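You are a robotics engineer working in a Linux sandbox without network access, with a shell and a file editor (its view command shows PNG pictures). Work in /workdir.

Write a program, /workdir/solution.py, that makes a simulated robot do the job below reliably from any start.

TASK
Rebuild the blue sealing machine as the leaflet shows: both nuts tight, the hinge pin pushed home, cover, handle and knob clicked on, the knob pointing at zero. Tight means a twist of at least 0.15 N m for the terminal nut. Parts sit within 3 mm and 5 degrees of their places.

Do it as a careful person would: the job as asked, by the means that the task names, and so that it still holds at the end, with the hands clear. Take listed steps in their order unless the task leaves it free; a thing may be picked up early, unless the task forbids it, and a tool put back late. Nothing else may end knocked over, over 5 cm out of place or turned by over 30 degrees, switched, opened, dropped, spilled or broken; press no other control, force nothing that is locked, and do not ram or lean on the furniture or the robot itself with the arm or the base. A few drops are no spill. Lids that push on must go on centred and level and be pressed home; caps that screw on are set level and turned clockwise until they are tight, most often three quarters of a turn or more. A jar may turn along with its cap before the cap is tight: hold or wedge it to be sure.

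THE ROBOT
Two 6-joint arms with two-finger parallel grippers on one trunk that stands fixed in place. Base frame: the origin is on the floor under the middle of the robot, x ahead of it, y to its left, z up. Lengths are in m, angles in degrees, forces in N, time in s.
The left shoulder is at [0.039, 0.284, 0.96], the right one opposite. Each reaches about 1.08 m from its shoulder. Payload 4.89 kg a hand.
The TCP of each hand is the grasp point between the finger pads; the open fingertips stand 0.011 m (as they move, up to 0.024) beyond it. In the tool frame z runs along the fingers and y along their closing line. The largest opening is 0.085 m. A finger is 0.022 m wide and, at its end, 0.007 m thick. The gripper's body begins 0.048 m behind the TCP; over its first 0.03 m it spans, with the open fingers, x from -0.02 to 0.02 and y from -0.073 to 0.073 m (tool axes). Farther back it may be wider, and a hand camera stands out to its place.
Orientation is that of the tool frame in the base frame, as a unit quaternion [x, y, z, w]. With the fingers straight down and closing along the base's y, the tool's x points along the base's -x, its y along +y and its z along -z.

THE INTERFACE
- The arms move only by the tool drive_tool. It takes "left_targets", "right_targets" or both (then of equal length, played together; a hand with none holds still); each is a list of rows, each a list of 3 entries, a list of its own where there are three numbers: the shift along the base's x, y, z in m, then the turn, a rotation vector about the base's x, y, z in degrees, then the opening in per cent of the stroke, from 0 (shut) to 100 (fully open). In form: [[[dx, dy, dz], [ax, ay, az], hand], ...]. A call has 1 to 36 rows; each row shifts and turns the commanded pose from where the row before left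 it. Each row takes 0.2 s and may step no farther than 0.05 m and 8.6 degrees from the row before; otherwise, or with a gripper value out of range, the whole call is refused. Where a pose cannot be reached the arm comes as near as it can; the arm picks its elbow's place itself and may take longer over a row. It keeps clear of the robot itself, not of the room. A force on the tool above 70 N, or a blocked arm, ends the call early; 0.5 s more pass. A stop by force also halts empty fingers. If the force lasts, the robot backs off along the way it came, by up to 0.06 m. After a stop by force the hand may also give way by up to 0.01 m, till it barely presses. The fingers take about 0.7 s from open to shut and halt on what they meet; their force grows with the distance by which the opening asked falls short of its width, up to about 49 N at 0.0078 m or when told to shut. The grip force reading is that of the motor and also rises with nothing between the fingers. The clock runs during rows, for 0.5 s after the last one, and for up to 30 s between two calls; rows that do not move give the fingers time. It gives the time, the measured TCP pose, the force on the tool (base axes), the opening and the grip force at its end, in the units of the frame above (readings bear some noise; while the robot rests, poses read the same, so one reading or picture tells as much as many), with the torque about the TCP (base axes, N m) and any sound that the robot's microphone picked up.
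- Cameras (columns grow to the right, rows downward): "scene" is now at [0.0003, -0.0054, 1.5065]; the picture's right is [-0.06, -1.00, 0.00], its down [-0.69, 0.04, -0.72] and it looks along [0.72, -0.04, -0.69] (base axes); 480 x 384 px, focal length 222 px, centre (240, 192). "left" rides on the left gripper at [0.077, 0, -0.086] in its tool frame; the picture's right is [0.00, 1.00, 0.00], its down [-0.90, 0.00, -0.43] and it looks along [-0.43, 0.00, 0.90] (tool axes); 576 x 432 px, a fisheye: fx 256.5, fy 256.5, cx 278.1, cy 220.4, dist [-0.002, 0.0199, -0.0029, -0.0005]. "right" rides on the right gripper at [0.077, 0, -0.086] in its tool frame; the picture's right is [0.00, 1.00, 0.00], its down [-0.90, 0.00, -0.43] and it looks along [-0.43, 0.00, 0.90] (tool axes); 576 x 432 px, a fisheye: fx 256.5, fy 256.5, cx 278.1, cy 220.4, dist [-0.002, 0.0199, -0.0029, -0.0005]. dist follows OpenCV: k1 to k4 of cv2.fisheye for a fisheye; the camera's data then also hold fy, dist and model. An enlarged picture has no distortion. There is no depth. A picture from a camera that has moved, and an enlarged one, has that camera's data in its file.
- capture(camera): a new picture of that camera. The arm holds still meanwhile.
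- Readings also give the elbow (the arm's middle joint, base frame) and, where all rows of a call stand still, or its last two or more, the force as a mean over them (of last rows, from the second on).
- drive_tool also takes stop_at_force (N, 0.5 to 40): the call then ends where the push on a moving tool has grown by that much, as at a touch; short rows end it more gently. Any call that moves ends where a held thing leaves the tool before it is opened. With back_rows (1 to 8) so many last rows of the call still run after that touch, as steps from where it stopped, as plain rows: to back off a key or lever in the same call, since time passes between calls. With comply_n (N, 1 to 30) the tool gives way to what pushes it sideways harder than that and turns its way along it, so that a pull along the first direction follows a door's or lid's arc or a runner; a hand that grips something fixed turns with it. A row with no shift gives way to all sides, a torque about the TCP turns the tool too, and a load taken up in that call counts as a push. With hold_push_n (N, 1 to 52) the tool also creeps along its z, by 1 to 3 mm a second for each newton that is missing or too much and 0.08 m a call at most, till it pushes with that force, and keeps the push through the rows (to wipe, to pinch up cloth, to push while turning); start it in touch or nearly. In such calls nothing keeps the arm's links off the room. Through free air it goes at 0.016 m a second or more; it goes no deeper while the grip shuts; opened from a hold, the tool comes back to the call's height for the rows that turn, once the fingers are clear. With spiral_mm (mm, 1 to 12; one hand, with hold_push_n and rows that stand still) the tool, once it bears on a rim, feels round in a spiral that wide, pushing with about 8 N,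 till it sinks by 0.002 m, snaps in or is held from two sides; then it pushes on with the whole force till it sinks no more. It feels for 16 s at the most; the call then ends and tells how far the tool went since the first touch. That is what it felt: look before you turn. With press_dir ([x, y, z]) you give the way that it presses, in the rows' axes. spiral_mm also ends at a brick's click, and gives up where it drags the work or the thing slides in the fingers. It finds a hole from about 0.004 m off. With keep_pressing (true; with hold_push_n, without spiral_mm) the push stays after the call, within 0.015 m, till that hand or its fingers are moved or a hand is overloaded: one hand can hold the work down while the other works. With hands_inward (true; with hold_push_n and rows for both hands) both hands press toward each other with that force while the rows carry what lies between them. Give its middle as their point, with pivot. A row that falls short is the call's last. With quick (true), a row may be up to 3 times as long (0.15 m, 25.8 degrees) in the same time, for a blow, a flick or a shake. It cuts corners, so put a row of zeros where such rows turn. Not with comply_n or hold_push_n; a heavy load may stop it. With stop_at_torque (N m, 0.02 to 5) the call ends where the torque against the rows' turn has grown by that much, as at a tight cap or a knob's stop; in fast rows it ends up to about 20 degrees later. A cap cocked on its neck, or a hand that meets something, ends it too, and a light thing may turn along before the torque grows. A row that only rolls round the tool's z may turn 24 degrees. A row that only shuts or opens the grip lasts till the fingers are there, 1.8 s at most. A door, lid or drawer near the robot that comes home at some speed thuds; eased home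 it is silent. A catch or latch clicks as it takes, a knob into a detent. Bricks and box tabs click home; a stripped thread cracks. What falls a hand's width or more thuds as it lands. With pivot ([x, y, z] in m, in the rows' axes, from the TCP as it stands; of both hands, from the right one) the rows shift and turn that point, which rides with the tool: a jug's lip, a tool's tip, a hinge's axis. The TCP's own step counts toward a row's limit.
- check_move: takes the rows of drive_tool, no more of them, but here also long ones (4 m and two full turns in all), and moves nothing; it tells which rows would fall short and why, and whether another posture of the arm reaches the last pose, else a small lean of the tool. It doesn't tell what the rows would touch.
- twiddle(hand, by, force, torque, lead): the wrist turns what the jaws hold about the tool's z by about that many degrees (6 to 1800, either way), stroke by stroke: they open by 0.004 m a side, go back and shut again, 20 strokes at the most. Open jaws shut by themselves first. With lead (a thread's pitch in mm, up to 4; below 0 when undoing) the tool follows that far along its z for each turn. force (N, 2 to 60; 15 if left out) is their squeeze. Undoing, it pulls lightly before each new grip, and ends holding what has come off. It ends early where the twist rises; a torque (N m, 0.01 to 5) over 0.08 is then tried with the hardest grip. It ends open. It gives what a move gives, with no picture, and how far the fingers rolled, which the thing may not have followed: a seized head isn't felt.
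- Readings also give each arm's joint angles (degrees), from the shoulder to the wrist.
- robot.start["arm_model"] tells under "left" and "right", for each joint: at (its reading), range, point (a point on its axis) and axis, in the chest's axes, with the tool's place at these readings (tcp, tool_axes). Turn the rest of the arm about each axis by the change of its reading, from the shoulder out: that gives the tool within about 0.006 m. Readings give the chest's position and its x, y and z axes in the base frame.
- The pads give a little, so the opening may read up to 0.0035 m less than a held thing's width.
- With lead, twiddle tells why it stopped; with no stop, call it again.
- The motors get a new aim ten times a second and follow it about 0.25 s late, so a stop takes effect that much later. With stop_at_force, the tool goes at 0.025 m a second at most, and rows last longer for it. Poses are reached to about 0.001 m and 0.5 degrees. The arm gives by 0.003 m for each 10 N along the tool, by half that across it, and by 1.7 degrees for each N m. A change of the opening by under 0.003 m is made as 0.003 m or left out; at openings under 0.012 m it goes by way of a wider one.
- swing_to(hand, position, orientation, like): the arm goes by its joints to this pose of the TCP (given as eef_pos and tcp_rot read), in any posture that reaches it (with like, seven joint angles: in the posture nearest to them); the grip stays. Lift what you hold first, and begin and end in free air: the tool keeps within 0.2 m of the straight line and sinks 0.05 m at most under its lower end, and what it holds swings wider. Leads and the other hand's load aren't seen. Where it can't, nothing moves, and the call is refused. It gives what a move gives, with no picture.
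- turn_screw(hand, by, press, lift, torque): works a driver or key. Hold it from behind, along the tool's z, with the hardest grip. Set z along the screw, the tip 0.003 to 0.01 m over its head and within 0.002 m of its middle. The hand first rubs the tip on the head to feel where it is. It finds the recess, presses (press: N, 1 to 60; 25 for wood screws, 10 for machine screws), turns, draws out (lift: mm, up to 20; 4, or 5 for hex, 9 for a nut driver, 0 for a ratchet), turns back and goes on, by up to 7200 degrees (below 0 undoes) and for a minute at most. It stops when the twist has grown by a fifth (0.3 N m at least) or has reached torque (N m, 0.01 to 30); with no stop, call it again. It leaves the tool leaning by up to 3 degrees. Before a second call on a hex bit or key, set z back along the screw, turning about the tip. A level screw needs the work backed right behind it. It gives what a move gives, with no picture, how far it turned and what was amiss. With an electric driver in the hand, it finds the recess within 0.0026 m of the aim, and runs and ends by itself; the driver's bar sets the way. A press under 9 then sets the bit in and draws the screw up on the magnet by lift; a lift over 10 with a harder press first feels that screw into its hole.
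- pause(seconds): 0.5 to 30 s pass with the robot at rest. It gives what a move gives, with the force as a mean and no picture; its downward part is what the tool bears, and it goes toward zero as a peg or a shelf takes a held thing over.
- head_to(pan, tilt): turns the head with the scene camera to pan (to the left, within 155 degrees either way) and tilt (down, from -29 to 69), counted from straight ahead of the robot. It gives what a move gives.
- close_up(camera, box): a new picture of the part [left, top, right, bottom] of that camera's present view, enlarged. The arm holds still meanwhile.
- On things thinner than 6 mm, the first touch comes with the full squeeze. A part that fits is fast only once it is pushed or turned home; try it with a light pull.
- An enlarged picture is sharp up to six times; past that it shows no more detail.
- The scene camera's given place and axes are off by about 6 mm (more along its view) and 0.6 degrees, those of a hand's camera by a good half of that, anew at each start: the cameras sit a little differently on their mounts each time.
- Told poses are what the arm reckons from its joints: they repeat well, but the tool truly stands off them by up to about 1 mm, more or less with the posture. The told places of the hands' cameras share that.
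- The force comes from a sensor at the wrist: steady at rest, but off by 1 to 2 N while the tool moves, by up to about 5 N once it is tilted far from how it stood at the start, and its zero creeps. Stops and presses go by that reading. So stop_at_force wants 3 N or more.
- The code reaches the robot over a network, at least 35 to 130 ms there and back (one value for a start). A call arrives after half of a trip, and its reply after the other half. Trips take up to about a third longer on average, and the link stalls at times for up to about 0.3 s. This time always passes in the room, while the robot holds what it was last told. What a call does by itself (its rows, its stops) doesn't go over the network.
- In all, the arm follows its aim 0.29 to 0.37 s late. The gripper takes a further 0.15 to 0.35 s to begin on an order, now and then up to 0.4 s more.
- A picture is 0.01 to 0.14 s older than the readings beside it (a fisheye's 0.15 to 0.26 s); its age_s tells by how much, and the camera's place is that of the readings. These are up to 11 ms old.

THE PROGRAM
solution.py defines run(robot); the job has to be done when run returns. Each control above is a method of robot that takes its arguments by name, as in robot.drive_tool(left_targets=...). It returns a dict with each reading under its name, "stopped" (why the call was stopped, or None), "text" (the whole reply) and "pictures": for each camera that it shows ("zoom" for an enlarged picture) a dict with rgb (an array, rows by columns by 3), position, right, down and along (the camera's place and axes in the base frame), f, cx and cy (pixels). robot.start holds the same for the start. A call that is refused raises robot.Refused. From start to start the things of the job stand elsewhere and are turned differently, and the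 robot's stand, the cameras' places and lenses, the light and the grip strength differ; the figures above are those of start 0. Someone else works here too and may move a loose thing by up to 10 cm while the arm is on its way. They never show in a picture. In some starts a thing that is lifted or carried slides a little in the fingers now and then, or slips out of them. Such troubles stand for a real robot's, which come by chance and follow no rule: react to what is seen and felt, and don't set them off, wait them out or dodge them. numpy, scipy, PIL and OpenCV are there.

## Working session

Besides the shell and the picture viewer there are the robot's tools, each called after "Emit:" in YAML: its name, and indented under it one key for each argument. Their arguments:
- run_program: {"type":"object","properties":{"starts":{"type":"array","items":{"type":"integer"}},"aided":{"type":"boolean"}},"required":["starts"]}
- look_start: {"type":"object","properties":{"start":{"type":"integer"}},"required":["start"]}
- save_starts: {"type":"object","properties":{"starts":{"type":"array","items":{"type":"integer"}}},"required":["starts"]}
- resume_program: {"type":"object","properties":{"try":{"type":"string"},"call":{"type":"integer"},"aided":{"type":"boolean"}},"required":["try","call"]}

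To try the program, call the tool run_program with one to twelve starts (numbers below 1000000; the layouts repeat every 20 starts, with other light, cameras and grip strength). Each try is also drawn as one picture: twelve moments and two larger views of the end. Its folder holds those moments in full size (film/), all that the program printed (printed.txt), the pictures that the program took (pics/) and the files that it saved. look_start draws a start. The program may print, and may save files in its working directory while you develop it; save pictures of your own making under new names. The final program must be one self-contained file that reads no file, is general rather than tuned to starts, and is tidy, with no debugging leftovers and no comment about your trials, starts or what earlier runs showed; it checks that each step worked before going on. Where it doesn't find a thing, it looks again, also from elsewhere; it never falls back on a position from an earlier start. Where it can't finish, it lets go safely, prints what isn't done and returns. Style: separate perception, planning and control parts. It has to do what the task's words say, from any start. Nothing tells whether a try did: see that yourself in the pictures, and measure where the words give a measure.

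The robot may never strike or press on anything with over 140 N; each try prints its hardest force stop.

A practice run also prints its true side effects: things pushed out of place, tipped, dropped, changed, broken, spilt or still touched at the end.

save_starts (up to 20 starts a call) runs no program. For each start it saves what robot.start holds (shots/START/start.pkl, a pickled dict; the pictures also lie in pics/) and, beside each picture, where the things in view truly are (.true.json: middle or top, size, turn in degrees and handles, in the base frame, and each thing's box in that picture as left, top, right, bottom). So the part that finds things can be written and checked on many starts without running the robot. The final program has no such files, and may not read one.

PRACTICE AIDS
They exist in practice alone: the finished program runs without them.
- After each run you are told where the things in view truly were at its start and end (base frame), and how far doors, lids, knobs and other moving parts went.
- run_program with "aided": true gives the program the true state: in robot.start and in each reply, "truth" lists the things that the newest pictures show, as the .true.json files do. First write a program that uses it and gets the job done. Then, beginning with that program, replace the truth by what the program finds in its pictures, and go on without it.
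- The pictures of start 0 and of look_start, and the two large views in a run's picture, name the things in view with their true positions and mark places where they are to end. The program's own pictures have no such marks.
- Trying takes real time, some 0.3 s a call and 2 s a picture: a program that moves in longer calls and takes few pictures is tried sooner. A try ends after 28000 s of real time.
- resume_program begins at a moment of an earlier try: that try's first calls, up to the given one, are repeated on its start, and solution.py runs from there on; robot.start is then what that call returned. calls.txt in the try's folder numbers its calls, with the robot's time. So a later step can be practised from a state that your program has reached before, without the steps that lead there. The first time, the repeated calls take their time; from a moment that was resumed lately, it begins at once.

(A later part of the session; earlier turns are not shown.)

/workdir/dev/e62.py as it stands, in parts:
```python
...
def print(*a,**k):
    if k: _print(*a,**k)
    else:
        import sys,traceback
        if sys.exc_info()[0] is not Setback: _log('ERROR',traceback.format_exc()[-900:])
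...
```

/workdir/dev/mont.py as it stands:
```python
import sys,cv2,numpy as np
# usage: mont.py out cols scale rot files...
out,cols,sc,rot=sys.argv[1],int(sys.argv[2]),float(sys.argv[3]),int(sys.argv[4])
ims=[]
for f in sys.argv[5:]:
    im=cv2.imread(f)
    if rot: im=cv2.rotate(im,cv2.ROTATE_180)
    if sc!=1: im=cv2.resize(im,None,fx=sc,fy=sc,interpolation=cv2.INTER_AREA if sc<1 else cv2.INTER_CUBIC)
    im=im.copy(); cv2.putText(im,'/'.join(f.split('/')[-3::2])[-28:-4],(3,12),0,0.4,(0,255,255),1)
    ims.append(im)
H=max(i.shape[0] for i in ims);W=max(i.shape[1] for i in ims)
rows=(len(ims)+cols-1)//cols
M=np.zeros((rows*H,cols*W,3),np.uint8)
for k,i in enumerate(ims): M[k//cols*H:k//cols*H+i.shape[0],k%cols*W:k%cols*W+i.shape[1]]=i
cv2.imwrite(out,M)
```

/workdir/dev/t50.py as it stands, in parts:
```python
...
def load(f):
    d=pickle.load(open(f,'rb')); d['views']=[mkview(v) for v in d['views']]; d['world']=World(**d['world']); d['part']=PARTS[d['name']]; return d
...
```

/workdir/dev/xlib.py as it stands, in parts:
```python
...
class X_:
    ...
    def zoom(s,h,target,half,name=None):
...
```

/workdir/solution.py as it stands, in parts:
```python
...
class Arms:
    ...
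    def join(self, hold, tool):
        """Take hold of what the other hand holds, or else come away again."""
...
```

```bash
cd /workdir; md5sum solution.py runs/062_start143/solution.py runs/061_start124/solution.py; cat > /tmp/chk2.py <<'E'
import numpy as np, glob, json, cv2, os
D={
136:((0.859,0.032,-90.4),dict(arm=(0.875,0.033),pin=(0.868,-0.078),cover=(0.875,0.059),handle=(0.876,0.119),knob=(0.828,0.062),strip=(0.875,0.059))),
137:((0.847,0.076,-81),dict(arm=(0.862,0.079),pin=(0.873,-0.031),cover=(0.858,0.105),handle=(0.849,0.164),knob=(0.811,0.101),strip=(0.858,0.105))),
138:((0.785,-0.031,-83.3),dict(arm=(0.801,-0.029),pin=(0.807,-0.14),cover=(0.797,-0.003),handle=(0.791,0.057),knob=(0.75,-0.005),strip=(0.798,-0.003))),
139:((0.849,-0.072,-98),dict(arm=(0.865,-0.074),pin=(0.843,-0.183),cover=(0.869,-0.048),handle=(0.878,0.011),knob=(0.823,-0.038),strip=(0.869,-0.048))),
140:((0.792,-0.039,-85),dict(arm=(0.808,-0.036),pin=(0.811,-0.148),cover=(0.805,-0.011),handle=(0.801,0.049),knob=(0.758,-0.012),strip=(0.805,-0.01))),
141:((0.794,-0.069,-92.7),dict(arm=(0.81,-0.069),pin=(0.799,-0.179),cover=(0.812,-0.042),handle=(0.815,0.017),knob=(0.765,-0.037),strip=(0.812,-0.042))),
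142:((0.795,-0.117,-90.4),dict(arm=(0.812,-0.116),pin=(0.804,-0.227),cover=(0.811,-0.09),handle=(0.813,-0.03),knob=(0.764,-0.087),strip=(0.811,-0.089))),
143:((0.795,-0.077,-88),dict(arm=(0.811,-0.075),pin=(0.809,-0.186),cover=(0.81,-0.049),handle=(0.808,0.011),knob=(0.763,-0.048),strip=(0.81,-0.049))),
}
for s,((x,y,a),P) in D.items():
    c,n=np.cos(np.radians(a)),np.sin(np.radians(a))
    print(s,' '.join('%s(%.1f,%.1f)'%(k,1e3*((p[0]-x)*c+(p[1]-y)*n),1e3*(-(p[0]-x)*n+(p[1]-y)*c)) for k,p in P.items()))
B={s:v[0] for s,v in D.items()}
B.update({124:(0.772,-0.118,-92),127:(0.774,0.154,-84.4),128:(0.742,-0.019,-38),129:(0.798,-0.035,-43.3),130:(0.817,-0.077,-47),132:(0.778,-0.141,88),134:(0.677,-0.015,-39),135:(0.846,-0.008,-93.6)})
for s in (127,136,139): B.pop(s)
out=[]
for s,(x,y,a) in sorted(B.items()):
    c,n=np.cos(np.radians(a)),np.sin(np.radians(a))
    p=np.array([x+.0555*c-.016*n,y+.0555*n+.016*c,0.802])
    d=glob.glob('/workdir/runs/06[12]_start%d'%s)[0]
    hits=[]
    for f in sorted(glob.glob(d+'/pics/*zoom.json'),key=lambda f:int(os.path.basename(f).split('_')[0])):
        j=json.load(open(f)); j=j.get('camera',j) if isinstance(j.get('camera'),dict) else j
        v=p-np.array(j['position']); z=v@np.array(j['along'])
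        u=j['f']*(v@np.array(j['right']))/z+j['cx']; w=j['f']*(v@np.array(j['down']))/z+j['cy']
        if z>0 and 90<u<490 and 90<w<490: hits.append(os.path.basename(f).split('_')[0])
    print(s,hits)
E
python3 /tmp/chk2.py
```

```text
f79f8176e7e065778c9992351009eb2f  solution.py
f79f8176e7e065778c9992351009eb2f  runs/062_start143/solution.py
f79f8176e7e065778c9992351009eb2f  runs/061_start124/solution.py
136 arm(-1.1,16.0) pin(109.9,9.8) cover(-27.1,15.8) handle(-87.1,16.4) knob(-29.8,-31.2) strip(-27.1,15.8)
137 arm(-0.6,15.3) pin(109.7,8.9) cover(-26.9,15.4) handle(-86.6,15.7) knob(-30.3,-31.6) strip(-26.9,15.4)
138 arm(-0.1,16.1) pin(110.8,9.1) cover(-26.4,15.2) handle(-86.7,16.2) knob(-29.9,-31.7) strip(-26.3,16.2)
139 arm(-0.2,16.1) pin(110.8,9.5) cover(-26.5,16.5) handle(-86.2,17.2) knob(-30.1,-30.5) strip(-26.5,16.5)
140 arm(-1.6,16.2) pin(110.2,9.4) cover(-26.8,15.4) handle(-86.9,16.6) knob(-29.9,-31.5) strip(-27.8,15.5)
141 arm(-0.8,16.0) pin(109.6,10.2) cover(-27.8,16.7) handle(-86.9,16.9) knob(-30.6,-30.5) strip(-27.8,16.7)
142 arm(-1.1,17.0) pin(109.9,9.8) cover(-27.1,15.8) handle(-87.1,17.4) knob(-29.8,-31.2) strip(-28.1,15.8)
143 arm(-1.4,16.1) pin(109.4,10.2) cover(-27.5,16.0) handle(-87.5,16.1) knob(-30.1,-31.0) strip(-27.5,16.0)
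124 ['017', '021', '023', '032', '103', '143', '168', '315', '337', '443', '488']
128 ['016', '021', '030', '095', '132', '163', '315', '336', '442', '489']
129 ['016', '021', '031', '117', '152', '181', '331', '352', '452', '511', '514', '519', '522', '537', '540', '545', '552', '555', '564', '567', '578', '594', '597', '603', '610', '613', '622', '625', '630', '663', '666', '671', '711', '714', '729', '843']
130 ['016', '019', '021', '030', '101', '138', '165', '313', '335', '437', '489', '526', '529']
132 ['017', '032', '041', '118', '152', '178', '352', '380', '483', '523']
134 ['016', '019', '024', '030', '040', '109', '147', '172', '320', '343', '447', '495']
135 ['016', '021', '032', '102', '139', '169', '315', '339', '463', '480', '531', '648']
137 ['007', '016', '021', '030', '100', '138', '166', '310', '332', '435']
138 ['016', '021', '032', '106', '147', '161', '174', '178', '183', '191', '194', '200', '473', '498', '601', '647', '667']
140 ['016', '021', '031', '101', '144', '169', '318', '343', '446', '497']
141 ['016', '019', '021', '030', '098', '103', '142', '155', '158', '164', '167', '172', '175', '179', '182', '186', '189', '193', '200', '203', '218', '230', '235', '241', '245', '250', '253', '259', '262', '267', '270', '274', '281', '284', '288', '343', '370', '611', '633', '731']
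142 ['016', '019', '021', '032', '101', '145', '170', '317', '344', '495', '622']
143 ['017', '020', '022', '032', '096', '137', '149', '152', '158', '165', '173', '181', '187', '209', '232', '369', '395', '497', '548']
```

View /workdir/runs/062_start141/film.png

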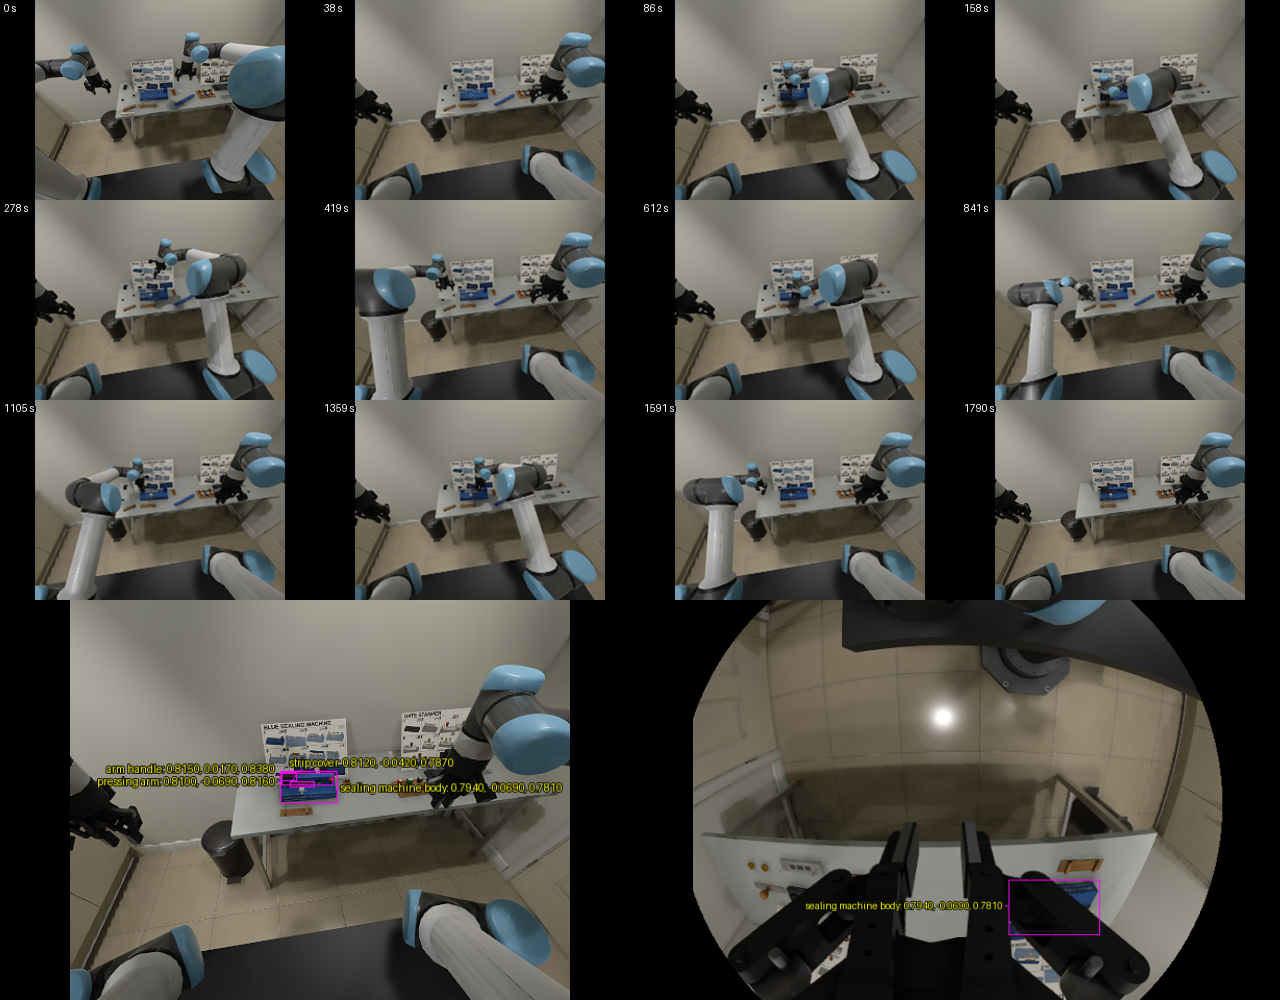

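```bash
cd /workdir/runs && python3 ../dev/mont.py /tmp/m6.png 5 0.48 0 061_start124/pics/443_zoom.png 061_start128/pics/442_zoom.png 061_start129/pics/452_zoom.png 061_start130/pics/437_zoom.png 061_start132/pics/483_zoom.png 061_start134/pics/447_zoom.png 061_start135/pics/480_zoom.png 062_start137/pics/435_zoom.png 062_start138/pics/601_zoom.png 062_start140/pics/446_zoom.png 062_start141/pics/731_zoom.png 062_start142/pics/495_zoom.png 062_start143/pics/497_zoom.png; cd ..; grep -n "TIGHT" solution.py; grep -n -A28 "def tighten" solution.py
```

```text
2263:SNUG, TIGHT = 0.06, 0.19
2700:            if self.run_down() > SNUG and self.tighten() > TIGHT:
2750:            if (self.loads() - idle)[3] > TIGHT + 0.05:
2744:    def tighten(self):
2745-        """Turn by small steps with the full grip, until the twist is well over what is needed. Tells that twist."""
2746-        rig, hand, idle = self.rig, self.hold.hand, self.loads()
2747-        self.arms.shut_on(self.hold)
2748-        for angle in range(5, self.sweep + 1, 5):
2749-            rig.follow(hand, self.arc(angle - 5, angle)[1:])
2750-            if (self.loads() - idle)[3] > TIGHT + 0.05:
2751-                break
2752-        twist = self.unhand()[3]
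2753-        self.swing_back()
2754-        return twist
2755-
2756-
2757-class ArmFitter(Fitter):
2758-    PLAY = (6, 1, 4)
2759-
2760-    def push_in(self, way):
2761-        """Slide the raised arm's end between the cheeks, then lay the arm down."""
2762-        part, hand, rig = self.part, self.hold.hand, self.rig
2763-        rig.press(hand, way, 5, self.remaining())
2764-        if self.remaining() > part.slack * MM:
2765-            return False
2766-        seated = self.world.seat(part) @ inverse(self.held)
2767-        if not rig.touch(hand, moved(seated, 2 * MM * Z), 4):
2768-            rig.line(hand, moved(seated, 1.5 * MM * Z))
2769-            rig.press(hand, -Z, 2.5, 4 * MM)
2770-        return True
2771-
2772-    def sits(self, error):
```

View /tmp/m6.png

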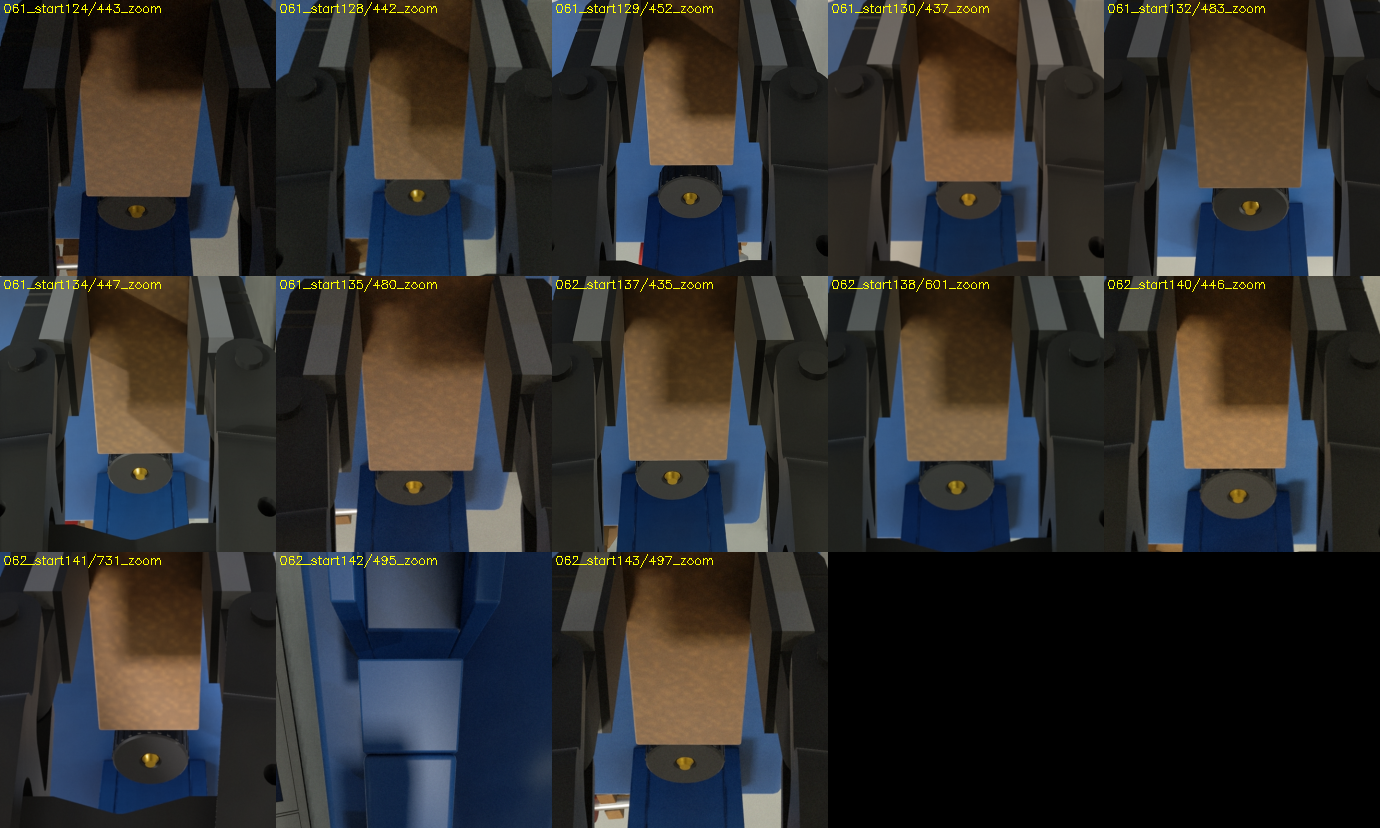

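```bash
cd /workdir/runs && python3 ../dev/mont.py /tmp/m7.png 4 0.6 0 $(ls 062_start142/pics/4[3-7][0-9]_*.png | grep -v scene | head -12)
```

```text
(no output)
```

View /tmp/m7.png

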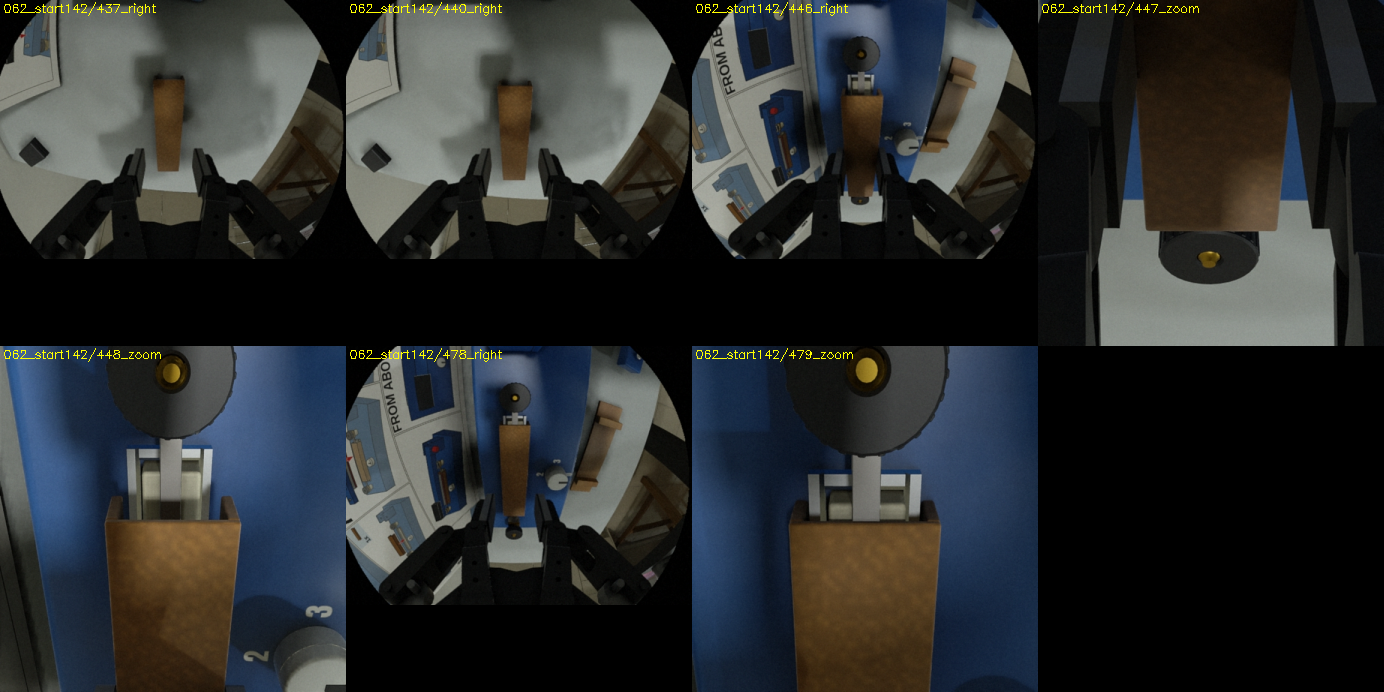

